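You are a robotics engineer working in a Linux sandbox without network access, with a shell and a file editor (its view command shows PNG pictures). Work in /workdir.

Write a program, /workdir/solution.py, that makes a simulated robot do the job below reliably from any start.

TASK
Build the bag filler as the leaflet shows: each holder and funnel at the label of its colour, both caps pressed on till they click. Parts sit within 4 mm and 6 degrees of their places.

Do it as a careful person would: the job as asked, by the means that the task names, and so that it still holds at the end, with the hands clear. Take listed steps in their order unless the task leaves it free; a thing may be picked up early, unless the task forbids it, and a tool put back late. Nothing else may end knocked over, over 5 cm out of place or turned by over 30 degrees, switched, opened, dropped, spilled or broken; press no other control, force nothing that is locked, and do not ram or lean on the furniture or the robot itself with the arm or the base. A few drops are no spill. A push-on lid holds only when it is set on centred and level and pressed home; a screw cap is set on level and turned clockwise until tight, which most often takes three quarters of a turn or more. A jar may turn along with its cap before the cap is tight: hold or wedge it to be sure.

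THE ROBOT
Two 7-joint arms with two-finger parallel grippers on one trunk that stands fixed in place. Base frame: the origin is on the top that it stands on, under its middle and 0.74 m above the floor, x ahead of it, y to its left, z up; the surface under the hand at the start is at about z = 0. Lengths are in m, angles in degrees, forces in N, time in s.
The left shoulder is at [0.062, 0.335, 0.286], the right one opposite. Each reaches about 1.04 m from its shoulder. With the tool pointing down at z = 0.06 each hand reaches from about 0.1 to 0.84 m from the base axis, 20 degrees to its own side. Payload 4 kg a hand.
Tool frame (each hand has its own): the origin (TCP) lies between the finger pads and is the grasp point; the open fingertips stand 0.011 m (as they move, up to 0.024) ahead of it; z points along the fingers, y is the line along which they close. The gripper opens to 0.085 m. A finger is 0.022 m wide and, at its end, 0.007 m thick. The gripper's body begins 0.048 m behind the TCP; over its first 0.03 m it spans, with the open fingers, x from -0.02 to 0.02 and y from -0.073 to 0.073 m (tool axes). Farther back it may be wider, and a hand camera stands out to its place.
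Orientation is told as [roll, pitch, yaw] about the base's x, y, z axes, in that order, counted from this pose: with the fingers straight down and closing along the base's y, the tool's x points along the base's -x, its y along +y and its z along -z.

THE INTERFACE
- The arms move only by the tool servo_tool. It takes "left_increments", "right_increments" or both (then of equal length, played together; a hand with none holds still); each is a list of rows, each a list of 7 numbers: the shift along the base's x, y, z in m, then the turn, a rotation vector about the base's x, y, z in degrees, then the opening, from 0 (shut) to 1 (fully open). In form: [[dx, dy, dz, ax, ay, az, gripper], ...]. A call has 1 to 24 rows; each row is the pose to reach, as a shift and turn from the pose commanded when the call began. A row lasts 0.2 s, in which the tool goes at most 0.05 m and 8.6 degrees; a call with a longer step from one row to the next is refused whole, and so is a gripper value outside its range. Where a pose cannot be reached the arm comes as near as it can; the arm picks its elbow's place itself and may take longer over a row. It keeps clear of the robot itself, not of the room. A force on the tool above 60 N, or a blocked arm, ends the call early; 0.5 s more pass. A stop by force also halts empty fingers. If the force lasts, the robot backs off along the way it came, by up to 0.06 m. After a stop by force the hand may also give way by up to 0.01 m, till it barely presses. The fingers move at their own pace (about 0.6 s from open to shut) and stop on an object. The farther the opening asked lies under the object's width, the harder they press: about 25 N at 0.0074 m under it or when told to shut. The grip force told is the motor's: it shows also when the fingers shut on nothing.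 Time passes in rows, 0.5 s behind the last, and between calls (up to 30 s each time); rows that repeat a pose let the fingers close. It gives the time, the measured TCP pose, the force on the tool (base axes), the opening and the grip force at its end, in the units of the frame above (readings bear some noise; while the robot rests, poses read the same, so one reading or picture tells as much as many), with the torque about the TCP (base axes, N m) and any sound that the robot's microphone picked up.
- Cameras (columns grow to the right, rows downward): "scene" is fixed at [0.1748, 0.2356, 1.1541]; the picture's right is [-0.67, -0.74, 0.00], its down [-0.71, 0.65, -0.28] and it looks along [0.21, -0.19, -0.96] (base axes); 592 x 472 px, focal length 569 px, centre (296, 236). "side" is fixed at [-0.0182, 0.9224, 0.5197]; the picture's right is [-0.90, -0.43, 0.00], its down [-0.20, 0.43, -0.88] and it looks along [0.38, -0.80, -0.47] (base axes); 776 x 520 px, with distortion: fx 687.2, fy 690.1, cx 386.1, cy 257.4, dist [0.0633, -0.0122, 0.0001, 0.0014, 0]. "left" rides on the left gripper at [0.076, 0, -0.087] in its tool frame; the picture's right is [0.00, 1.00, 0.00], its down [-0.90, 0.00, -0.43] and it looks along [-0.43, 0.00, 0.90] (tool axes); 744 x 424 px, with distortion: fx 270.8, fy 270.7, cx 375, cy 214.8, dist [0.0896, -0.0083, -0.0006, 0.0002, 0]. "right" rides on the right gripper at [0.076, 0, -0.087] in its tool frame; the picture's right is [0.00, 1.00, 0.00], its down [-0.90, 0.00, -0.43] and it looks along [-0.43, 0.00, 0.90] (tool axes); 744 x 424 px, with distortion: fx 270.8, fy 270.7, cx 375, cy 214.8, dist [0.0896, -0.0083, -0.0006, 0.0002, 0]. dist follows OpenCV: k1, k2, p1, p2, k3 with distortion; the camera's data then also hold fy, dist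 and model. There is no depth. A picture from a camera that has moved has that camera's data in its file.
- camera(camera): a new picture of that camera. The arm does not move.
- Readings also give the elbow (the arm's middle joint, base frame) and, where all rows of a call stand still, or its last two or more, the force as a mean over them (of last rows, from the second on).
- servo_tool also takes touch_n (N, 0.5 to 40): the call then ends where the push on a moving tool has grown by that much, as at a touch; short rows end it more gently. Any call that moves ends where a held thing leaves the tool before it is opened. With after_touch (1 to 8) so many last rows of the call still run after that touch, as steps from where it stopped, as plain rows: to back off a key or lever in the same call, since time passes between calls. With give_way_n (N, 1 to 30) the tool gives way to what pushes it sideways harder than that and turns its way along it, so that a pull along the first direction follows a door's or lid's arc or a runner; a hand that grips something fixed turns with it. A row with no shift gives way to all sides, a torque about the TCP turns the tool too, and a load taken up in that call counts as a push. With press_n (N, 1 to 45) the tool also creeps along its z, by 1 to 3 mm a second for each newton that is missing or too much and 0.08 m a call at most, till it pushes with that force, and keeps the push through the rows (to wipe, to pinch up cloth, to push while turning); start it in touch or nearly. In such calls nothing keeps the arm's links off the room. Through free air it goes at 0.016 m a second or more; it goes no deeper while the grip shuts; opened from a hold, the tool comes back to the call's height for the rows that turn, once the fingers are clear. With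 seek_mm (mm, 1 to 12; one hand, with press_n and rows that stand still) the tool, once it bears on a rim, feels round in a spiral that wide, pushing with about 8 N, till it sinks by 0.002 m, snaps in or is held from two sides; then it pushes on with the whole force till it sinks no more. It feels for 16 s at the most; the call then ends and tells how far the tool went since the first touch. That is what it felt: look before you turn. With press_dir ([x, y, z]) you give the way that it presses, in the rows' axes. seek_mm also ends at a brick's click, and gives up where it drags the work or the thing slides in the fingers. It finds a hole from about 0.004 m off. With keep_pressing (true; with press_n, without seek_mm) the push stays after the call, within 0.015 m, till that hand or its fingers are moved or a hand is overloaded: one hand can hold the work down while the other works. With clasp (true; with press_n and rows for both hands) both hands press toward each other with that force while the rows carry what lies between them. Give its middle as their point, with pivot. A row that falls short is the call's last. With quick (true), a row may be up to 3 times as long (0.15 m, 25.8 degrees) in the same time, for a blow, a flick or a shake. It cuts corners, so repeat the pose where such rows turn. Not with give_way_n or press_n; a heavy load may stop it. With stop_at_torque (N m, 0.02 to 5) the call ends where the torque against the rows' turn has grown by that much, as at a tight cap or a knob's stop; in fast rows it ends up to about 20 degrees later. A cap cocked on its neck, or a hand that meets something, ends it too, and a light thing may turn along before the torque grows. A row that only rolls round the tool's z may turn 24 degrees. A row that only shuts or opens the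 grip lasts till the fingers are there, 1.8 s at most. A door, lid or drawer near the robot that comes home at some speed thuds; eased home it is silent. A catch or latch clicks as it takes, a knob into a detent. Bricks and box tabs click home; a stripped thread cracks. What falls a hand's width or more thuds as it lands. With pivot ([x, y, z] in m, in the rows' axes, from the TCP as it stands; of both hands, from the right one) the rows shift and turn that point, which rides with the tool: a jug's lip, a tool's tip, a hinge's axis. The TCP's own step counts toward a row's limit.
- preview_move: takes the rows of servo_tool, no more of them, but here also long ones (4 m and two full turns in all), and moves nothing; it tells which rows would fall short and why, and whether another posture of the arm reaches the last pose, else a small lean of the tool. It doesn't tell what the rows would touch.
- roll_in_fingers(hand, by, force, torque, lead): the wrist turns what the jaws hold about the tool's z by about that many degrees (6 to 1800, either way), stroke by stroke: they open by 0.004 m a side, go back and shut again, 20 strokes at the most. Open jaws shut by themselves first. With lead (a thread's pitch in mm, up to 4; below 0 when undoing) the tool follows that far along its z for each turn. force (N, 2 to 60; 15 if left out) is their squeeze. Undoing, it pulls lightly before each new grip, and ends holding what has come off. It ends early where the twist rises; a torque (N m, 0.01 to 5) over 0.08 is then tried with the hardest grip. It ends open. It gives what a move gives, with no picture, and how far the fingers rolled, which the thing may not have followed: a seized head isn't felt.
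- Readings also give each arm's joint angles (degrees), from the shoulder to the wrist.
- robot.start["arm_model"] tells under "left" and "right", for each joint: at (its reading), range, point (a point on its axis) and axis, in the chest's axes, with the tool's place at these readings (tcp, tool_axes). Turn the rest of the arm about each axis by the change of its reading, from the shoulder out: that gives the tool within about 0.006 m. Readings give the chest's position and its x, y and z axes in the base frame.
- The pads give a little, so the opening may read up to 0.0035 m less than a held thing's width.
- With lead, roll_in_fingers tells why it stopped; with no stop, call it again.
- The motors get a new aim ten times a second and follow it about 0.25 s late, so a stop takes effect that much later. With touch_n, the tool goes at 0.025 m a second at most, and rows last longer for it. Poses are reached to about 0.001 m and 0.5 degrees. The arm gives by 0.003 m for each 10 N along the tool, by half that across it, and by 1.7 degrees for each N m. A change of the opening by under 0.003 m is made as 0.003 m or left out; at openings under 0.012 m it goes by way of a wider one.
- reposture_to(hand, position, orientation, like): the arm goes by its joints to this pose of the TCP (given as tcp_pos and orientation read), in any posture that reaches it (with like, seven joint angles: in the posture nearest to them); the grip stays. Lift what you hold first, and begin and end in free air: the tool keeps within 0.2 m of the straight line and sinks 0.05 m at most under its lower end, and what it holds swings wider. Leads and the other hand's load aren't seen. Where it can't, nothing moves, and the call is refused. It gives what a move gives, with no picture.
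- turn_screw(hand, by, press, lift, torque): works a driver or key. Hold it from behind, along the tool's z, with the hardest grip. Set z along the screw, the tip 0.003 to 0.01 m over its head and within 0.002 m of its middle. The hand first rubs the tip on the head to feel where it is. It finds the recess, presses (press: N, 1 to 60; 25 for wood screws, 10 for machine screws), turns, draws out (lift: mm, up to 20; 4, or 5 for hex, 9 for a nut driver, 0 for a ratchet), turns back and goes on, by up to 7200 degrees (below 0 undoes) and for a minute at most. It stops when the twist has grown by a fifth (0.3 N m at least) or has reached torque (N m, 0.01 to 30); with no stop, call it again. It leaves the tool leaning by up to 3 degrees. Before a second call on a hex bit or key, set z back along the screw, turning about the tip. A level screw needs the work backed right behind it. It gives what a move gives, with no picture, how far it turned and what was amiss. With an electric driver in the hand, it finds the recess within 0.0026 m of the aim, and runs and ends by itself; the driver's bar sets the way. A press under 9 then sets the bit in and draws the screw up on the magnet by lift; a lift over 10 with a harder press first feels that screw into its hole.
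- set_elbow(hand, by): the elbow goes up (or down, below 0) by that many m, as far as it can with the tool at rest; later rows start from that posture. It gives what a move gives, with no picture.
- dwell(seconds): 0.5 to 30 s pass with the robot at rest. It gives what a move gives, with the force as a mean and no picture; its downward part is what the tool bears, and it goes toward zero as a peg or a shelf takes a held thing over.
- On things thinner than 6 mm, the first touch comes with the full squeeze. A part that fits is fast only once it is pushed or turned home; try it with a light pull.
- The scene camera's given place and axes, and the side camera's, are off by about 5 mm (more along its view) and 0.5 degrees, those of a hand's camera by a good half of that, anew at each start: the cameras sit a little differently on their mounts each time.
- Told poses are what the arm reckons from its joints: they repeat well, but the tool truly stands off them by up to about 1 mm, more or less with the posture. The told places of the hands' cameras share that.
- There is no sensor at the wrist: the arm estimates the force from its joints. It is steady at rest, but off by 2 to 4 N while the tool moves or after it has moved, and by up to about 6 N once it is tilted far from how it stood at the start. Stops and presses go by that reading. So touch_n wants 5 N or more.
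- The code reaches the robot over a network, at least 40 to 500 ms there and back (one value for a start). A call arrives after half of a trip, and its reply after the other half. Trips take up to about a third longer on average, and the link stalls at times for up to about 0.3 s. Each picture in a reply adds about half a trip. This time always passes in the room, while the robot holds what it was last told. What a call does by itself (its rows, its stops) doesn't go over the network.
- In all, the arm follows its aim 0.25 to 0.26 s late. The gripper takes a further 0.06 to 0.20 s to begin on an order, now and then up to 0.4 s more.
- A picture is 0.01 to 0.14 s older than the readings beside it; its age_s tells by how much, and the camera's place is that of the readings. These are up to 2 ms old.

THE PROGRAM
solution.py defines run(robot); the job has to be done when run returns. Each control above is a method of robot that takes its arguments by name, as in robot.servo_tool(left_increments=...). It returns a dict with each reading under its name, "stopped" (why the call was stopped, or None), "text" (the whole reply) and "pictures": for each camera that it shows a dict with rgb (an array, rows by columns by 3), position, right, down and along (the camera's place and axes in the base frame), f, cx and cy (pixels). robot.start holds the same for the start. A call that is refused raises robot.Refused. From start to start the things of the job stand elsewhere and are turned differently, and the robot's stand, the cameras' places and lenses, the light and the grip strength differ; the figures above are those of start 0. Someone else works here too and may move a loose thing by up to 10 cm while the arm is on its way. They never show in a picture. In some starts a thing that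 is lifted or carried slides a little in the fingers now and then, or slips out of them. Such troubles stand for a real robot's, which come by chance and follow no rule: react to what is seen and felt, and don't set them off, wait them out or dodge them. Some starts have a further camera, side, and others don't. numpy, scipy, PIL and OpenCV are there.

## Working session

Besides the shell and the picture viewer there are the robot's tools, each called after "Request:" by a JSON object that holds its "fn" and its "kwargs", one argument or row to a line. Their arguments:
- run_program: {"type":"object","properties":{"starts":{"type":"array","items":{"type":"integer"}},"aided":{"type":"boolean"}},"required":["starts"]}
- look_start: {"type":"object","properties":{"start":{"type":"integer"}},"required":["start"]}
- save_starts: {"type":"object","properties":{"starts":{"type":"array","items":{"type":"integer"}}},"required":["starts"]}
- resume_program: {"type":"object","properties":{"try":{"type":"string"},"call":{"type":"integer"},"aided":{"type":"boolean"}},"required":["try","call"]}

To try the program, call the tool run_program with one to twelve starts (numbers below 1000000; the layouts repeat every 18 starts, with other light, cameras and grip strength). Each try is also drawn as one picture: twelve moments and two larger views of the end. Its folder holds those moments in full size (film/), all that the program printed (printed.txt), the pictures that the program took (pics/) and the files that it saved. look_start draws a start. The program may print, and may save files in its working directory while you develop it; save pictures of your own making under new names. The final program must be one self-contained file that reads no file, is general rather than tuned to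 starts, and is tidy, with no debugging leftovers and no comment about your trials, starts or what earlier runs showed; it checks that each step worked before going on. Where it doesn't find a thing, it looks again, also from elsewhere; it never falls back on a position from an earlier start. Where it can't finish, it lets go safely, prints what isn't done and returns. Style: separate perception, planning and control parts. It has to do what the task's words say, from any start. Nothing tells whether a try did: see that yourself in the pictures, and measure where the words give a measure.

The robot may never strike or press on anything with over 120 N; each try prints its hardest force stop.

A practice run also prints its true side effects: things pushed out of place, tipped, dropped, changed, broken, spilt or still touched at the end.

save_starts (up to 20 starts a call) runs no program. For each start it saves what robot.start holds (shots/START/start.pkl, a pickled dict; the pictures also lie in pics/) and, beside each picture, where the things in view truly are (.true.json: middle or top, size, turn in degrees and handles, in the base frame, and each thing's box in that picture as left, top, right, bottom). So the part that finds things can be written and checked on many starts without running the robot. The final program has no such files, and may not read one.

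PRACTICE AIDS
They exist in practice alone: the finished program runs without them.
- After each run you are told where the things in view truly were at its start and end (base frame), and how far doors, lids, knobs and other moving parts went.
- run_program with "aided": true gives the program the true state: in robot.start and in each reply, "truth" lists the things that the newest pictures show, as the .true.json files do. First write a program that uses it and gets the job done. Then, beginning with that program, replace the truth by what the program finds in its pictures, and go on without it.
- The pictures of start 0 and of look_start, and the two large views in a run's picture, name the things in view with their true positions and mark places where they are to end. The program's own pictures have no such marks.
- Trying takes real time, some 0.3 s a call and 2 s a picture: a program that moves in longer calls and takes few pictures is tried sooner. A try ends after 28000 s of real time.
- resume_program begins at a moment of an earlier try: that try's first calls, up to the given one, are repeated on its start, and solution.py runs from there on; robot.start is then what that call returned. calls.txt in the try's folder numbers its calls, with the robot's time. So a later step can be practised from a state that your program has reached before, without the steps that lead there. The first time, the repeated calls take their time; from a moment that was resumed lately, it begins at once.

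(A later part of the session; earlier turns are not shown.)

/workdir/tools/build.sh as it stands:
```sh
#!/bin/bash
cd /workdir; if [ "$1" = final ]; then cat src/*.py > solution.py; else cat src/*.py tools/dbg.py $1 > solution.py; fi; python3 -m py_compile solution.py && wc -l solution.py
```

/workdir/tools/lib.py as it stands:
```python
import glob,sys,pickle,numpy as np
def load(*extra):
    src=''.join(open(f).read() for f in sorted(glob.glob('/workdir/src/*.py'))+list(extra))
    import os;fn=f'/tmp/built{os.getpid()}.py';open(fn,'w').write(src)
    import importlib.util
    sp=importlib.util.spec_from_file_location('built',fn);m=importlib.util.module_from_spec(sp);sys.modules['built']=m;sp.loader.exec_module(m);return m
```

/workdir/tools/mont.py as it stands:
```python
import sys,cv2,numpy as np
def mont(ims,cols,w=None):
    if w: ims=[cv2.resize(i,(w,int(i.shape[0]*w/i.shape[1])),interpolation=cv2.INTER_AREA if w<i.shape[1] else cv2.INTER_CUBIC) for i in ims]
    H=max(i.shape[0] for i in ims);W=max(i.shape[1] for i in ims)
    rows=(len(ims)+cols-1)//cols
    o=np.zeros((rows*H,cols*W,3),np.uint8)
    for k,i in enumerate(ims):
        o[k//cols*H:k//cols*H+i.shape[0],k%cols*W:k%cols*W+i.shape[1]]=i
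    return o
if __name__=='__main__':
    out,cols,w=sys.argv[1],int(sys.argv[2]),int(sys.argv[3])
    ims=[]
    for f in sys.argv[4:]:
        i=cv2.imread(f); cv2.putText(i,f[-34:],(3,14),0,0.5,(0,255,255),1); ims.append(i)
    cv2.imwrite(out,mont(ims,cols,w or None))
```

```bash
cd /workdir; cat src/40_kin.py tools/dbg.py tools/vl.py tools/pl.py; cat view/ov.txt | head -60
```

```text
# ======================================================================================================
# Planning: the arm's kinematics and its room
# ======================================================================================================

HANDS = ("left", "right")
TOOL_DOWN = np.diag([-1.0, 1.0, -1.0, 1.0])
CAMERA_MOUNT = frame(Y, unit(np.array([-0.903, 0, -0.429])), unit(np.array([-0.429, 0, 0.903])), (0.076, 0, -0.087))
FULL_OPENING = 0.085
UPPER_ARM, FOREARM, WRIST_TO_TCP = 0.4208, 0.3143, 0.3095
JOINT_LOW = np.array([-172, -123, -172, 10, -172, 5, -172])
JOINT_HIGH = np.array([172, 123, 172, 144, 172, 115, 172])
JOINT_RESERVE = np.array([6, 4, 6, 1.5, 6, 4, 6])
SWIVELS = (-75, -55, -40, -25, 0, 25, 40, 55, 75)


def fingertip_lead(opening):
    """How far the fingertips stand ahead of the TCP: the fingers swing on links as they close."""
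    return np.sqrt(0.0575 ** 2 - (opening / 2 - 0.0057) ** 2) - 0.0328


def finger_spheres(opening):
    """The pads of both fingers as rows of x, y, z and radius in the tool frame."""
    tip, inner = fingertip_lead(opening), opening / 2
    return np.array([(x, side * (inner + radius), tip - back, radius)
                     for side in (-1, 1)
                     for back, radius in ((0.003, 0.0037), (0.011, 0.0045), (0.02, 0.0055), (0.031, 0.007))
                     for x in (radius - 0.0115, 0, 0.0115 - radius)])


def finger_corners(opening):
    return np.array([(x, side * (opening / 2 + out), fingertip_lead(opening), 0)
                     for side in (-1, 1) for out in (0, 0.007) for x in (-0.011, 0.011)])


def hand_spheres(opening):
    """The gripper behind its pads, with the wrist and the cameras."""
    tip, inner = fingertip_lead(opening), opening / 2
    knuckle = 0.063 - 0.012 * (1 - opening / FULL_OPENING)
    links = [(inner + 0.009, tip - 0.045, 0.012), (inner + 0.022, tip - 0.052, 0.011),
             ((inner + 0.022 + knuckle) / 2, tip - 0.073, 0.012), (knuckle, tip - 0.094, 0.013),
             (inner / 2 + 0.011, tip / 2 - 0.063, 0.013), (0.035, -0.085, 0.018)]
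    rows = [(x, side * y, z, radius) for y, z, radius in links for side in (-1, 1) for x in (-0.007, 0.007)]
    rows += [(0, 0, -0.087, 0.024), (0, 0, -0.11, 0.043), (0, 0, -0.145, 0.048), (0, 0, -0.185, 0.048),
             (0, 0, -0.225, 0.046), (0, 0, -0.265, 0.046),
             (0.082, 0, -0.098, 0.023), (0.052, 0, -0.112, 0.015), (-0.038, 0, -0.103, 0.022),
             (0.057, -0.027, -0.158, 0.026), (0.057, 0, -0.158, 0.026), (0.057, 0.027, -0.158, 0.026)]
    return np.array(rows)


def gripper_spheres(opening):
    return np.vstack([finger_spheres(opening), hand_spheres(opening)])


def spheres_at(poses, spheres):
    """The spheres' middles for each of the poses."""
    return spheres[:, :3] @ poses[:, :3, :3].transpose(0, 2, 1) + poses[:, None, :3, 3]


def sphere_gaps(solids, poses, spheres):
    """For each pose, the least gap between the spheres and the solids."""
    return (distance_to(solids, spheres_at(np.asarray(poses), spheres)) - spheres[:, 3]).min(1)


class Kinematics:
    """One arm. Postures are rows of seven joint angles, as the robot reads them."""

    LINK_RADII = np.array([0.052, 0.052, 0.052, 0.055, 0.055, 0.05, 0.046, 0.045, 0.045, 0.045])

    def __init__(self, hand):
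        side = 1 if hand == "left" else -1
        self.shoulder = np.array([0.06, 0.33 * side, 0.2859])
        self.signs = np.array([-side, 1, side, 1, side, 1, side])
        self.offsets = [self.shoulder, 0 * X, 0.0118 * side * Y, UPPER_ARM * Z, -0.0128 * side * Y,
                        FOREARM * Z, -0.0003 * side * Y]
        self.column = cylinder(0.05, (0, 0.33), *self.shoulder[:2])

    def chain(self, postures):
        """Tool poses, and a point on and the direction of each joint's axis."""
        angles = np.radians(np.atleast_2d(postures) * self.signs)
        count = len(angles)
        axes, place = np.tile(np.eye(3), (count, 1, 1)), np.zeros((count, 3))
        points, directions = np.zeros((2, count, 7, 3))
        for joint, offset in enumerate(self.offsets):
            about, first, second = (1, 2, 0) if joint % 2 else (2, 0, 1)
            place = place + axes @ offset
            points[:, joint], directions[:, joint] = place, axes[:, :, about] * self.signs[joint]
            cos, sin = np.cos(angles[:, joint, None]), np.sin(angles[:, joint, None])
            a, b = axes[:, :, first].copy(), axes[:, :, second].copy()
            axes[:, :, first], axes[:, :, second] = cos * a + sin * b, cos * b - sin * a
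        tools = np.tile(np.eye(4), (count, 1, 1))
        tools[:, :3, :3] = axes * [-1, -1, 1]
        tools[:, :3, 3] = place + WRIST_TO_TCP * axes[:, :, 2]
        return tools, points, directions

    def tool(self, posture):
        return self.chain(posture)[0][0]

    def links(self, postures):
        """Tool poses, and the middles of the spheres that cover the arm from the shoulder to the wrist."""
        tools, points, directions = self.chain(postures)
        shoulder, elbow, wrist = points[:, 1], points[:, 3], points[:, 5]
        spheres = [shoulder + share * (elbow - shoulder) for share in (0.25, 0.5, 0.75)]
        spheres += [elbow + side * directions[:, 3] for side in (-0.022, 0.022)]
        spheres += [elbow + share * (wrist - elbow) for share in (0.25, 0.5, 0.75)]
        spheres += [wrist + side * directions[:, 5] for side in (-0.015, 0.015)]
        return tools, np.stack(spheres, 1)

    def follow(self, postures, goal, steps=6):
        """Where the arm ends when it takes the tool straight to the goal with the least joint motion."""
        postures = np.array(np.atleast_2d(postures), float)
        for left in list(range(steps, 0, -1)) + [1, 1, 1]:
            tools, points, directions = self.chain(postures)
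            miss = np.hstack([goal[..., :3, 3] - tools[:, :3, 3], Rotation.from_matrix(
                goal[..., :3, :3] @ tools[:, :3, :3].transpose(0, 2, 1)).as_rotvec()])
            jacobian = np.concatenate([np.cross(directions, tools[:, None, :3, 3] - points), directions], 2)
            weights = np.linalg.solve(jacobian.transpose(0, 2, 1) @ jacobian + 1e-5 * np.eye(6), miss[..., None])
            postures += np.degrees(np.clip(jacobian @ weights / left, -0.5, 0.5))[..., 0]
        return postures, (np.linalg.norm(miss, axis=1) < 0.001) & in_range(postures)

    def track(self, posture, poses):
        """The postures in which the arm takes the tool through closely spaced poses, as far as it gets."""
        postures = []
        for pose in poses:
            posture, good = self.follow(posture, pose, steps=1)
            if not good[0]:
                break
            postures.append(posture[0])
        return np.reshape(postures, (-1, 7))

    def postures(self, goal, swivels=SWIVELS):
        """Postures within the joints' ranges that put the tool at the goal, for some swivels of the elbow."""
        to_wrist = goal[:3, 3] - WRIST_TO_TCP * goal[:3, 2] - self.shoulder
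        span = np.linalg.norm(to_wrist)
        if not 0.23 < span < 0.735:
            return np.zeros((0, 7))
        bend = np.arccos((span ** 2 - UPPER_ARM ** 2 - FOREARM ** 2) / (2 * UPPER_ARM * FOREARM))
        along = (span ** 2 + UPPER_ARM ** 2 - FOREARM ** 2) / (2 * span)
        aside = unit(np.cross(Z, to_wrist))
        above = np.cross(to_wrist / span, aside)
        guesses = []
        for swivel in np.radians(swivels):
            elbow = along * to_wrist / span + np.sqrt(UPPER_ARM ** 2 - along ** 2) * (
                np.cos(swivel) * above + np.sin(swivel) * aside)
            upper, fore = unit(elbow), unit(to_wrist - elbow)
            hinge = unit(np.cross(upper, fore))
            shoulder = np.column_stack([np.cross(hinge, upper), hinge, upper])
            wrist = np.array([np.cross(hinge, fore), hinge, fore]) @ goal[:3, :3] * [-1, -1, 1]
            guesses += [np.r_[self._ball_angles(shoulder, flip), bend, self._ball_angles(wrist, 1)] for flip in (1, -1)]
        postures, good = self.follow(np.degrees(guesses) * self.signs, goal, steps=1)
        return postures[good & in_range(postures, JOINT_RESERVE)]

    def aimed(self, postures, directions):
        """The postures with their wrists bent so that the tool points along the directions."""
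        straight = self.chain(postures * [1, 1, 1, 1, 0, 0, 0])[0][:, :3, :3] * [-1, -1, 1]
        x, y, z = np.einsum("nij,ni->jn", straight, unit(directions))
        wrists = np.degrees(np.column_stack([np.arctan2(y, x), np.arccos(np.clip(z, -1, 1))])) * self.signs[4:6]
        return np.hstack([postures[:, :4], wrists, postures[:, 6:]])

    @staticmethod
    def _ball_angles(axes, flip):
        return (np.arctan2(flip * axes[1, 2], flip * axes[0, 2]), flip * np.arccos(np.clip(axes[2, 2], -1, 1)),
                np.arctan2(flip * axes[2, 1], -flip * axes[2, 0]))

    def solids(self, posture):
        """The whole arm as an obstacle."""
        tools, middles = self.links(posture)
        hand = gripper_spheres(FULL_OPENING)
        hand = hand[(hand[:, 3] > 0.02) | (hand[:, 0] == 0)]
        balls = list(zip(middles[0], self.LINK_RADII + 0.015)) + list(zip(carry(tools[0], hand[:, :3]), hand[:, 3] + 0.02))
        return [self.column] + [Solid(shift(*middle), (radius,) * 3, radius) for middle, radius in balls]


class Space:
    """What one arm, with the spheres that ride on its tool, has to keep clear of."""

    LINK_GAP, LEAST_LINK_GAP = 0.022, 0.006

    def __init__(self, arm, solids, riders, gap=0.018):
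        self.arm, self.solids, self.riders, self.gap = arm, solids, riders, gap

    def link_gaps(self, postures):
        return (distance_to(self.solids, self.arm.links(postures)[1]) - self.arm.LINK_RADII).min(1)

    def gaps(self, postures):
        """For each posture, the least gap of the links and the least gap of what rides on the tool."""
        tools, middles = self.arm.links(postures)
        points = np.hstack([middles, spheres_at(tools, self.riders)])
        outside = distance_to(self.solids, points) - np.r_[self.arm.LINK_RADII, self.riders[:, 3]]
        links, riders = np.split(outside, [middles.shape[1]], axis=1)
        points = points[:, middles.shape[1]:]
        own = distance_to([self.arm.column], points)
        for sphere in range(3):
            own = np.minimum(own, np.linalg.norm(points - middles[:, sphere, None], axis=2) - 0.06)
        return links.min(1), np.minimum(riders, own - self.riders[:, 3]).min(1)

    def clear_along(self, postures):
        """Whether a run of postures is free. Near an end that is tight it may be as tight as that end."""
        gone = np.r_[0, np.cumsum(np.abs(np.diff(postures, axis=0)).max(1))]
        for gaps, wanted in zip(self.gaps(postures), (self.LINK_GAP, self.gap)):
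            allowed = np.minimum(gaps[0] + 0.0003 * gone, gaps[-1] + 0.0003 * (gone[-1] - gone)) - 0.002
            if (gaps < np.minimum(wanted, allowed)).any():
                return False
        return True

    def passable(self, start, end):
        return all(self.clear_along(joint_line(start, end, spacing)) for spacing in (10.0, 2.0))

    def lead_on(self, postures, onward, gap):
        """Which of the postures let the tool go on through the onward poses, the links clear by gap."""
        good = self.link_gaps(postures) > gap
        for pose in onward:
            postures, reached = self.arm.follow(postures, pose)
            good &= reached & (self.link_gaps(postures) > gap)
        return good

    def postures(self, goal, onward=()):
        postures = self.arm.postures(goal)
        return postures[self.lead_on(postures, onward, self.LINK_GAP)] if len(postures) else postures

    def route(self, start, goal, onward=(), seed=0):
        """Closely spaced postures from start to a goal pose or a goal posture; None if none are found."""
        if np.ndim(goal) == 1:
            ends = np.array([goal], float)
        else:
            line = pose_line(self.arm.tool(start), goal, 0.015, 3.0)
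            run = self.arm.track(start, line)
            if len(run) == len(line) and self.lead_on(run[-1:], onward, self.LINK_GAP * 0.7)[0] \
                    and self.clear_along(np.vstack([start, run])):
                return run
            ends = self.postures(goal, onward)
        if not len(ends):
            return None
        corners = self._search(start, ends, np.random.default_rng(seed))
        return corners and np.vstack([joint_line(a, b, 3.0)[1:] for a, b in itertools.pairwise(corners)])

    def _search(self, start, ends, chance):
        """The corners of a short free path through a net of postures, whose strands are checked as needed."""
        nearest = ends[np.argmin(joint_travel(ends, start))]
        if self.passable(start, nearest):
            return [start, nearest]
        nodes = np.vstack([start, ends, self._samples(start, ends, chance)])
        lengths = joint_travel(nodes[:, None], nodes[None]) + 5
        near = lengths <= np.quantile(lengths, 0.12, axis=1)
        net, checked = np.where(near | near.T, lengths, 0), set()
        for _ in range(400):
            totals, before = dijkstra(csr_matrix(net), indices=0, return_predecessors=True)
            path = [1 + np.argmin(totals[1:1 + len(ends)])]
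            if np.isinf(totals[path[0]]):
                return None
            while path[-1]:
                path.append(before[path[-1]])
            blocked = [(a, b) for a, b in itertools.pairwise(path)
                       if (a, b) not in checked and not self.passable(nodes[a], nodes[b])]
            if not blocked:
                return self._shortened(list(nodes[path[::-1]]))
            checked.update(itertools.pairwise(path))
            for a, b in blocked:
                net[a, b] = net[b, a] = 0
        return None

    def _samples(self, start, ends, chance, count=3000):
        """Free postures scattered between start and ends, the tool pointing much as it does there."""
        ends = ends[chance.choice(len(ends), count, p=softmax(-joint_travel(ends, start) / 80))]
        shares, spreads = chance.uniform(size=(count, 1)), chance.uniform(4, 45, (count, 1))
        postures = start + shares * (ends - start) + spreads * chance.normal(size=(count, 7)) * [1, 1, 1, 0.6, 0, 0, 0.3]
        aims = (1 - shares) * self.arm.tool(start)[:3, 2] + shares * self.arm.chain(ends)[0][:, :3, 2]
        postures = self.arm.aimed(postures, aims + 0.15 * chance.normal(size=(count, 3)))
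        postures = postures[in_range(postures, 2 * JOINT_RESERVE)]
        postures = postures[self.link_gaps(postures) > self.LINK_GAP + 0.005]
        return postures[self._free(postures)][:350]

    def _free(self, postures):
        links, riders = self.gaps(postures)
        return (links > self.LINK_GAP) & (riders > self.gap)

    def _shortened(self, corners):
        for _ in range(3):
            index = 1
            while index < len(corners) - 1:
                before, here, after = corners[index - 1:index + 2]
                if self.passable(before, after):
                    del corners[index]
                    continue
                nearer = (before + 3 * here + after) / 5
                if self._free(nearer)[0] and self.passable(before, nearer) and self.passable(nearer, after):
                    corners[index] = nearer
                index += 1
        return corners

    def safe_drift(self, posture, route):
        """How many of the route's tool poses the arm can run through while it picks its elbow itself."""
        run = self.arm.track(posture, self.arm.chain(route)[0])
        if not len(run):
            return 0
        planned = route[:len(run)]
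        floor = np.minimum(self.link_gaps(planned) - 0.004, 2 * self.LEAST_LINK_GAP)
        good = (self.link_gaps(run) > floor) & (np.abs(run - planned).max(1) < 32)
        return len(run) if good.all() else int(np.argmin(good))


def in_range(postures, reserve=0):
    return ((postures > JOINT_LOW + reserve) & (postures < JOINT_HIGH - reserve)).all(-1)


def joint_travel(a, b):
    return np.linalg.norm((a - b) * [1, 1, 1, 1, 0.7, 0.7, 0.5], axis=-1)


def joint_line(start, end, spacing):
    return np.linspace(start, end, int(np.abs(end - start).max() / spacing) + 2)


def pose_line(start, end, metres, degrees):
    """Poses after start, up to end, in equal steps no longer than given."""
    step = step_between(start, end)
    count = int(max(np.linalg.norm(step[:3]) / metres, np.degrees(np.linalg.norm(step[3:])) / degrees)) + 1
    return [nudged(start, step * (index + 1) / count) for index in range(count)]



# ---------------- development hooks (not part of the final file)
import pickle,time,traceback
_LOG=open('log.txt','w');_VIEWS=[];_S={'truth':[],'n':0,'job':None,'t0':time.time()}
def L(*a): print(*a,file=_LOG,flush=True)
def _mm(v): return np.round(np.asarray(v)*1000,1).tolist()
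_KN={'filler base':BASE,'funnel deck':DECK,'locking cap':CAP,'upright':UPRIGHT,'stopper':STOPPER}
def _err(thing):
    c=[t for t in _S['truth'] if (_KN.get(t['name']) or {'holder':HOLDER,'funnel':FUNNEL}.get(t['name'].split()[-1])) is thing.kind]
    if not c: return ''
    t=min(c,key=lambda t:np.linalg.norm(thing.middle-t['centre']))
    return f"err{_mm(thing.middle-t['centre'])} tilt {angle_between(thing.pose[:3,2],Z):.1f}/{t['tilt']}"+(f" dyaw {(heading(thing.pose[:,0])-t['yaw']+90)%180-90:.1f}" if thing.kind.period else '')
_call=Link.call
def _logged(s,c,**a):
    t=s.readings['time'];_S['n']+=1;h=a.get('hand') or ('left' if 'left_increments' in a else 'right')
    try: o=_call(s,c,**a)
    except s.robot.Refused as e: L('   REFUSED',c,str(e)[:200]);raise
    L('  ',_S['n'],c[:5],h[0],len(a.get(h+'_increments',[])),{k:v for k,v in a.items() if 'incr' not in k and k not in('hand','position','orientation','like')} or '',f"t{o['time']:.0f}",_mm(o[h+'_tcp_pos']),'F',o[h+'_force'],'w',round(o[h+'_grip_width']*1000,1),(o['stopped'] or '').split(': ',1)[-1].replace('the force on the tool changed by as much as was asked','TOUCH').split('; the comm')[0][:150],{k:v for k,v in o.items() if k not in _KEYS and 'allow' not in k and 'mean' not in k and 'stopped' not in k and 'so far' not in k} or '')
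    return o
Link.call=_logged
def _look(s,hand):
    o=s.link.robot.camera(camera=hand.name);_S['n']+=1;_S['truth']=o.get('truth') or [];p=o['pictures'][hand.name]
    _VIEWS.append(dict(n=_S['n'],tag=traceback.extract_stack()[-2].name,hand=hand.name,pic={**p,'rgb':cv2.imencode('.png',np.asarray(p['rgb'],np.uint8))[1]},truth=o.get('truth'),w=hand.opening,tool=hand.pose,mount=s.mounts[hand.name].copy(),
        things=[(t.kind.name,t.pose.copy(),t.colour) for t in s.scene.things] if s.scene else [],load=hand.load and (hand.load.thing.kind.name,hand.pose@inverse(hand.load.grip.tool),hand.load.thing.colour)))
    L('  ',_S['n'],'LOOK',hand.name[0],'view',len(_VIEWS)-1,_VIEWS[-1]['tag'])
    return View(p,s.mounts[hand.name],hand.opening)
Scout.look=_look
def _wrap(name):
    f=globals()[name]
    def g(thing,*a,**k):
        sc,seen=f(thing,*a,**k);L('     ',name,thing.kind.name,round(float(sc),2),'moved',_mm(seen.middle-thing.middle),round(apart(seen.pose,thing.pose)[1],1),_err(seen));return sc,seen
    globals()[name]=g
_wrap('followed')
_sih=seen_in_hand
def seen_in_hand(thing,view):
    seen=_sih(thing,view);L('      inhand',thing.kind.name,round(float(support(seen,[view])),2),'moved',_mm(seen.middle-thing.middle),round(apart(seen.pose,thing.pose)[1],1),_err(seen));return seen
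_nt=next_transfer
def next_transfer(scene,chance=None):
    t0=time.process_time();tr=_nt(scene,chance)
    if tr: a,b=tr.taking,tr.setting;L('PLAN call',_S['n'],tr.thing.colour,tr.thing.kind.name,tr.thing.middle.round(3),'->',tr.slot.name if tr.slot else b.thing.middle.round(3),a.hand,'grip',GRIPS[a.thing.kind].index(a.grip)//24,f"tilts {tilts_of(a.tool):.0f}/{tilts_of(b.tool):.0f} cpu {time.process_time()-t0:.0f} real {time.time()-_S['t0']:.0f}")
    return tr
_si=Setback.__init__
def _si2(s,r,place=None): _si(s,r,place);L('SETBACK',r)
Setback.__init__=_si2
_run=run
def run(robot):
    global _KEYS
    _KEYS=set(robot.start)
    try: _run(robot)
    finally:
        pickle.dump(_VIEWS,open('views.pkl','wb'));print('calls',_S['n'],'views',len(_VIEWS),'cpu',round(time.process_time()),'real',round(time.time()-_S['t0']))
from pl import *
KK={k.name:k for k in vars(M).values() if isinstance(k,M.Kind)}
def vload(run):
    return pickle.load(open(glob.glob(f'/workdir/runs/{run}/views.pkl')[0],'rb'))
def mk(e):
    v=M.View({**e['pic'],'rgb':cv2.imdecode(e['pic']['rgb'],1)},e['mount'],e['w']);v.e=e
    v.things=[M.Thing(KK[n],p.copy(),c) for n,p,c in e['things']];v.held=e['load'] and M.Thing(KK[e['load'][0]],e['load'][1].copy(),e['load'][2]);return v
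def show(ims,cols,w=None,name='a'):
    import os
    if os.path.exists(f'/workdir/view/{name}.png'): os.remove(f'/workdir/view/{name}.png')
    cv2.imwrite(f'/workdir/view/{name}.png',mont([i for i in ims if i is not None],cols,w))
"""perception test helpers"""
import sys;sys.path.insert(0,'/workdir/tools')
from lib import *
import cv2,time,glob
from mont import mont
M=load()
KN={'filler base':'BASE','funnel deck':'DECK','locking cap':'CAP','upright':'UPRIGHT','stopper':'STOPPER','funnel board':'FUNNEL_BOARD','filler frame board':'FRAME_BOARD','filler leaflet':'LEAFLET'}
def kind_of(t): return getattr(M,KN.get(t['name']) or t['name'].split()[-1].upper())
def views_of(path):
    L=pickle.load(open(path,'rb'));mounts={h:np.eye(4) for h in M.HANDS};V=[]
    for e in L:
        if e['hand'] not in mounts: continue
        v=M.View(e['pic'],mounts[e['hand']],e['w'][e['hand']]);v.tag=e['tag'];v.hand=e['hand'];v.truth=e['truth'];V.append(v)
    return V,mounts
def all_truth(V):
    a={}
    for v in V:
        for t in v.truth or []: a[t['name'],tuple(t['centre'])]=t
    return list(a.values())
def tthing(t):
    k=kind_of(t);c=t['name'].split()[0]
    return M.Thing(k,M.shift(*t['centre'][:2],t['foot_top_z'][0])@M.turn(M.Z,t['yaw'])@k.shape.resting(k.tips[0]),c if c in M.COLOURS else '')
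def draw(v,things,scale=4,pad=12,others=(),gamma=0.7,full=False):
    S=[M.Sighting(v,t,[o for o in list(things)+list(others) if o is not t]) for t in things];S=[s for s in S if len(s)]
    if not S and not full: return None
    if full: lo=np.zeros(2,int);hi=np.array([744,424])
    else: px=np.vstack([s.in_picture()[0] for s in S]);lo=np.maximum(px.min(0)-pad,0).astype(int);hi=(px.max(0)+pad).astype(int)
    im=v.rgb[lo[1]:hi[1],lo[0]:hi[0],::-1]
    if scale>20: scale=min(8,scale/max(im.shape[:2]))
    im=cv2.resize(im,None,fx=scale,fy=scale,interpolation=cv2.INTER_CUBIC);im=(255*(im/255)**gamma).astype('uint8')
    for s in S:
        for p,a,r in zip(s.in_picture()[0],s.agreement(),s.rim):
            q=(p-lo+0.5)*scale-0.5;cv2.circle(im,(int(round(q[0])),int(round(q[1]))),1 if r and scale>1.5 else 0,(255,0,255) if a<0.4 else (255,255,0),-1)
    return im
== start 0 ['scene', 'right', 'left', 'side'] [0.3747, 0.0412, 0.2712] [0.2889, -0.2412, 0.3431] [-0.1, -0.1, 0.1] [0.1, 0.0, 0.0] [-0.0001, -0.0, 0.2859] {'scene': ((472, 592, 3), 569.4), 'right': ((424, 744, 3), 270.8), 'left': ((424, 744, 3), 270.8), 'side': ((520, 776, 3), 687.2)}
   filler base [0.311, 0.022, 0.013] [0.33, 0.11, 0.026] -154.0 0 [0.0, 0.026]
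   filler leaflet [0.62, 0.05, 0.133] [0.42, 0.193, 0.265] -90.0 0 [0.0, 0.265]
   funnel deck [0.369, 0.339, 0.021] [0.308, 0.058, 0.01] 3.0 0 [0.016, 0.026]
   green bag holder [0.177, -0.281, 0.032] [0.052, 0.036, 0.052] -143.0 12 [0.0, 0.064]
   green funnel [0.46, -0.147, 0.05] [0.059, 0.059, 0.084] -177.0 0 [0.008, 0.092]
   locking cap [0.181, 0.417, 0.01] [0.023, 0.023, 0.019] -152.0 0 [0.0, 0.019]
   locking cap [0.325, 0.446, 0.018] [0.023, 0.023, 0.019] 8.0 0 [0.008, 0.027]
   red bag holder [0.178, -0.361, 0.032] [0.052, 0.036, 0.052] 162.0 13 [0.0, 0.064]
   red funnel [0.445, -0.28, 0.05] [0.059, 0.059, 0.084] -90.0 0 [0.008, 0.092]
   stopper [0.371, -0.22, 0.047] [0.031, 0.031, 0.078] 149.0 0 [0.008, 0.086]
   stopper [0.377, -0.401, 0.047] [0.031, 0.031, 0.078] 105.0 0 [0.008, 0.086]
   stopper [0.292, -0.382, 0.047] [0.031, 0.031, 0.078] 25.0 0 [0.008, 0.086]
   upright [0.429, 0.523, 0.078] [0.012, 0.058, 0.14] -87.0 0 [0.008, 0.148]
   upright [0.433, 0.448, 0.078] [0.012, 0.058, 0.14] -87.0 0 [0.008, 0.148]
   yellow bag holder [0.268, -0.153, 0.034] [0.052, 0.036, 0.052] 94.0 0 [0.008, 0.06]
   yellow funnel [0.474, -0.411, 0.05] [0.059, 0.059, 0.084] -32.0 0 [0.008, 0.092]
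== start 1 ['scene', 'right', 'left', 'side'] [0.4302, 0.1628, 0.2528] [0.4879, -0.2395, 0.2256] [0.0, 0.0, 0.0] [0.1, 0.0, 0.1] [-0.0, 0.0001, 0.2856] {'scene': ((472, 592, 3), 548.0), 'right': ((424, 744, 3), 270.8), 'left': ((424, 744, 3), 270.8), 'side': ((520, 776, 3), 636.4)}
   filler base [0.284, 0.156, 0.013] [0.33, 0.11, 0.026] 34.0 0 [0.0, 0.026]
   filler leaflet [0.621, 0.153, 0.133] [0.42, 0.193, 0.265] -91.0 0 [0.0, 0.265]
   funnel deck [0.336, 0.394, 0.021] [0.308, 0.058, 0.01] 7.0 0 [0.016, 0.026]
   green bag holder [0.218, -0.157, 0.034] [0.052, 0.036, 0.052] -47.0 0 [0.008, 0.06]
   green funnel [0.439, -0.044, 0.05] [0.059, 0.059, 0.084] 126.0 0 [0.008, 0.092]
   locking cap [0.224, 0.598, 0.018] [0.023, 0.023, 0.019] -47.0 0 [0.008, 0.027]
   locking cap [0.191, 0.516, 0.018] [0.023, 0.023, 0.019] 112.0 0 [0.008, 0.027]
   red bag holder [0.193, -0.261, 0.034] [0.052, 0.036, 0.052] -113.0 0 [0.008, 0.06]
   red funnel [0.432, -0.172, 0.05] [0.059, 0.059, 0.084] -90.0 0 [0.008, 0.092]
   stopper [0.415, -0.237, 0.047] [0.031, 0.031, 0.078] -36.0 0 [0.008, 0.086]
   stopper [0.491, -0.322, 0.039] [0.031, 0.031, 0.078] -127.0 0 [0.0, 0.078]
   stopper [0.497, -0.122, 0.047] [0.031, 0.031, 0.078] -148.0 0 [0.008, 0.086]
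   upright [0.385, 0.581, 0.078] [0.012, 0.058, 0.14] -83.0 0 [0.008, 0.148]
   upright [0.393, 0.506, 0.078] [0.012, 0.058, 0.14] -83.0 0 [0.008, 0.148]
   yellow bag holder [0.264, -0.046, 0.034] [0.052, 0.036, 0.052] 25.0 0 [0.008, 0.06]
   yellow funnel [0.321, -0.305, 0.05] [0.059, 0.059, 0.084] 42.0 0 [0.008, 0.092]
== start 2 ['scene', 'right', 'left', 'side'] [0.3553, 0.1231, 0.2244] [0.5481, -0.2649, 0.2243] [0.0, 0.0, 0.1] [0.0, 0.0, 0.0] [0.0001, 0.0, 0.2856] {'scene': ((472, 592, 3), 526.2), 'right': ((424, 744, 3), 270.8), 'left': ((424, 744, 3), 270.8), 'side': ((520, 776, 3), 569.8)}
   filler base [0.309, 0.108, 0.013] [0.33, 0.11, 0.026] -95.0 0 [0.0, 0.026]
   filler leaflet [0.57, 0.1, 0.133] [0.42, 0.193, 0.265] -90.0 0 [0.0, 0.265]
   funnel deck [0.3, 0.345, 0.021] [0.308, 0.058, 0.01] 0.0 0 [0.016, 0.026]
   green bag holder [0.172, -0.247, 0.034] [0.052, 0.036, 0.052] -161.0 0 [0.008, 0.06]
   green funnel [0.395, -0.142, 0.05] [0.059, 0.059, 0.084] -90.0 0 [0.008, 0.092]
   locking cap [0.189, 0.576, 0.013] [0.023, 0.023, 0.019] 84.0 25 [0.0, 0.027]
   locking cap [0.32, 0.491, 0.018] [0.023, 0.023, 0.019] 97.0 0 [0.008, 0.027]
   red bag holder [0.227, -0.323, 0.034] [0.052, 0.036, 0.052] 171.0 0 [0.008, 0.06]
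   red funnel [0.395, -0.23, 0.05] [0.059, 0.059, 0.084] -90.0 0 [0.008, 0.092]
   stopper [0.231, -0.108, 0.047] [0.031, 0.031, 0.078] -157.0 0 [0.008, 0.086]
   stopper [0.529, -0.209, 0.013] [0.031, 0.031, 0.078] 126.0 97 [-0.009, 0.035]
   stopper [0.308, -0.305, 0.047] [0.031, 0.031, 0.078] 157.0 0 [0.008, 0.086]
   upright [0.37, 0.525, 0.078] [0.012, 0.058, 0.14] -90.0 0 [0.008, 0.148]
   upright [0.37, 0.45, 0.078] [0.012, 0.058, 0.14] -90.0 0 [0.008, 0.148]
   yellow bag holder [0.153, -0.125, 0.034] [0.052, 0.036, 0.052] -45.0 0 [0.008, 0.06]
   yellow funnel [0.42, -0.347, 0.05] [0.059, 0.059, 0.084] 96.0 0 [0.008, 0.092]
== start 3 ['scene', 'right', 'left', 'side'] [0.5351, 0.0981, 0.2254] [0.2753, -0.2562, 0.3283] [0.0, -0.1, 0.2] [0.1, 0.1, 0.1] [0.0001, 0.0001, 0.2858] {'scene': ((472, 592, 3), 601.8), 'right': ((424, 744, 3), 270.8), 'left': ((424, 744, 3), 270.8), 'side': ((520, 776, 3), 546.9)}
   filler base [0.288, 0.03, 0.013] [0.33, 0.11, 0.026] -172.0 0 [0.0, 0.026]
   filler leaflet [0.612, 0.086, 0.133] [0.42, 0.193, 0.265] -89.0 0 [0.0, 0.265]
   funnel deck [0.324, 0.292, 0.021] [0.308, 0.058, 0.01] 5.0 0 [0.016, 0.026]
   green bag holder [0.231, -0.24, 0.034] [0.052, 0.036, 0.052] 76.0 0 [0.008, 0.06]
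   green funnel [0.368, -0.153, 0.05] [0.059, 0.059, 0.084] 108.0 0 [0.008, 0.092]
   locking cap [0.208, 0.491, 0.018] [0.023, 0.023, 0.019] -160.0 0 [0.008, 0.027]
   locking cap [0.19, 0.406, 0.018] [0.023, 0.023, 0.019] -13.0 0 [0.008, 0.027]
   red bag holder [0.191, -0.335, 0.034] [0.052, 0.036, 0.052] 23.0 0 [0.008, 0.06]
```

```bash
cd /workdir; tools/build.sh
```

```text
2315 solution.py
```

Request:
{"fn": "run_program", "kwargs": {
  "starts": [1,5],
  "aided": true
}}

```text
start 1: the program ran to its end; ended at 981 s after 461 calls; force stops 0; side effects: none; picture: runs/014_start1/film.png
truly, at the start (base frame, m): filler base middle [0.284, 0.156, 0.013], turned 34.0 degrees; upright middle [0.385, 0.581, 0.078], turned -83.0 degrees; upright middle [0.393, 0.506, 0.078], turned -83.0 degrees; funnel deck middle [0.336, 0.394, 0.021], turned 7.0 degrees; red bag holder middle [0.193, -0.261, 0.034], turned -113.0 degrees; red funnel middle [0.432, -0.172, 0.05], turned -90.0 degrees; stopper middle [0.415, -0.237, 0.047], turned -36.0 degrees; yellow bag holder middle [0.264, -0.046, 0.034], turned 25.0 degrees; yellow funnel middle [0.321, -0.305, 0.05], turned 42.0 degrees; stopper middle [0.491, -0.322, 0.039], turned -127.0 degrees; green bag holder middle [0.218, -0.157, 0.034], turned -47.0 degrees; green funnel middle [0.439, -0.044, 0.05], turned 126.0 degrees; stopper middle [0.497, -0.122, 0.047], turned -148.0 degrees; locking cap middle [0.224, 0.598, 0.018], turned -47.0 degrees; locking cap middle [0.191, 0.516, 0.018], turned 112.0 degrees; filler leaflet middle [0.621, 0.153, 0.133], turned -91.0 degrees
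truly, at the end (base frame, m): filler base middle [0.284, 0.156, 0.013], turned 34.0 degrees; upright middle [0.17, 0.079, 0.076], turned -146.0 degrees; upright middle [0.398, 0.234, 0.076], turned -146.0 degrees; funnel deck middle [0.285, 0.156, 0.129], turned 34.0 degrees; red bag holder middle [0.218, 0.112, 0.044], turned -145.0 degrees; red funnel middle [0.432, -0.172, 0.05], turned -90.0 degrees; stopper middle [0.415, -0.237, 0.047], turned -36.0 degrees; yellow bag holder middle [0.285, 0.157, 0.044], turned 34.0 degrees; yellow funnel middle [0.321, -0.305, 0.05], turned 42.0 degrees; stopper middle [0.491, -0.322, 0.039], turned -127.0 degrees; green bag holder middle [0.351, 0.201, 0.044], turned 34.0 degrees; green funnel middle [0.439, -0.044, 0.05], turned 126.0 degrees; stopper middle [0.497, -0.122, 0.047], turned -148.0 degrees; locking cap middle [0.398, 0.234, 0.144], turned -120.0 degrees; locking cap middle [0.171, 0.079, 0.145], turned -152.0 degrees; filler frame board middle [0.326, 0.479, 0.011], turned -83.0 degrees
Setback: the deck has slipped out of the left hand.
Setback: the cap has slipped out of the left hand.
Setback: the cap has slid too far in the fingers.
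Setback: the cap has slid too far in the fingers.
Setback: the cap has slipped out of the left hand.
Setback: the cap has slid too far in the fingers.
Setback: the cap has slid too far in the fingers.
Setback: no way was found to bring the first cap to its place.
Setback: no way was found to bring the first cap to its place.
Setback: no way was found to bring the first cap to its place.
Not in place: first cap, red funnel, yellow funnel, green funnel, stopper of the red funnel, stopper of the yellow funnel, stopper of the green funnel.
calls 461 views 124 cpu 285 real 656

start 5: the program ran to its end; ended at 999 s after 496 calls; force stops 0; side effects: none; picture: runs/014_start5/film.png
truly, at the start (base frame, m): filler base middle [0.351, 0.056, 0.013], turned -90.0 degrees; upright middle [0.446, 0.523, 0.078], turned -88.0 degrees; upright middle [0.448, 0.448, 0.078], turned -88.0 degrees; funnel deck middle [0.381, 0.341, 0.021], turned 2.0 degrees; red bag holder middle [0.295, -0.458, 0.018], turned 178.0 degrees; red funnel middle [0.445, -0.28, 0.05], turned -90.0 degrees; stopper middle [0.365, -0.275, 0.047], turned -74.0 degrees; yellow bag holder middle [0.306, -0.16, 0.034], turned -40.0 degrees; yellow funnel middle [0.454, -0.455, 0.023], turned 13.0 degrees; stopper middle [0.31, -0.26, 0.047], turned 2.0 degrees; green bag holder middle [0.226, -0.286, 0.034], turned -135.0 degrees; green funnel middle [0.47, -0.17, 0.05], turned 162.0 degrees; stopper middle [0.299, -0.362, 0.047], turned 149.0 degrees; locking cap middle [0.374, 0.472, 0.018], turned 98.0 degrees; locking cap middle [0.33, 0.44, 0.018], turned -88.0 degrees; filler leaflet middle [0.62, 0.05, 0.133], turned -90.0 degrees
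truly, at the end (base frame, m): filler base middle [0.351, 0.056, 0.013], turned -90.0 degrees; upright middle [0.353, -0.082, 0.076], turned -89.0 degrees; upright middle [0.35, 0.194, 0.076], turned -90.0 degrees; funnel deck middle [0.351, 0.056, 0.129], turned -90.0 degrees; red bag holder middle [0.351, 0.136, 0.044], turned -87.0 degrees; red funnel middle [0.445, -0.28, 0.05], turned -90.0 degrees; stopper middle [0.365, -0.275, 0.047], turned -74.0 degrees; yellow bag holder middle [0.352, 0.057, 0.044], turned -90.0 degrees; yellow funnel middle [0.455, -0.455, 0.023], turned 12.0 degrees; stopper middle [0.31, -0.26, 0.047], turned 2.0 degrees; green bag holder middle [0.351, -0.024, 0.044], turned -90.0 degrees; green funnel middle [0.47, -0.17, 0.05], turned 162.0 degrees; stopper middle [0.299, -0.362, 0.047], turned 149.0 degrees; locking cap middle [0.353, -0.082, 0.145], turned 12.0 degrees; locking cap middle [0.35, 0.195, 0.144], turned -138.0 degrees; funnel board middle [0.35, -0.28, 0.012], turned -90.0 degrees
Setback: the holder has slipped out of the right hand.
Setback: the left arm found no way.
Setback: the holder has slipped out of the right hand.
Setback: the holder isn't between the fingers.
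Setback: the holder is not as it was seen before.
Setback: the holder doesn't sit right in its place.
Setback: the cap has slid too far in the fingers.
Setback: the cap is no longer where it was.
Setback: the cap is no longer where it was.
Setback: the cap is no longer where it was.
Setback: the cap is no longer where it was.
Setback: the cap is no longer where it was.
Setback: the cap is no longer where it was.
Setback: the cap is no longer where it was.
Setback: the cap is no longer where it was.
Setback: the cap is no longer where it was.
Not in place: second cap, red funnel, yellow funnel, green funnel, stopper of the red funnel, stopper of the yellow funnel, stopper of the green funnel.
calls 496 views 124 cpu 147 real 537
```

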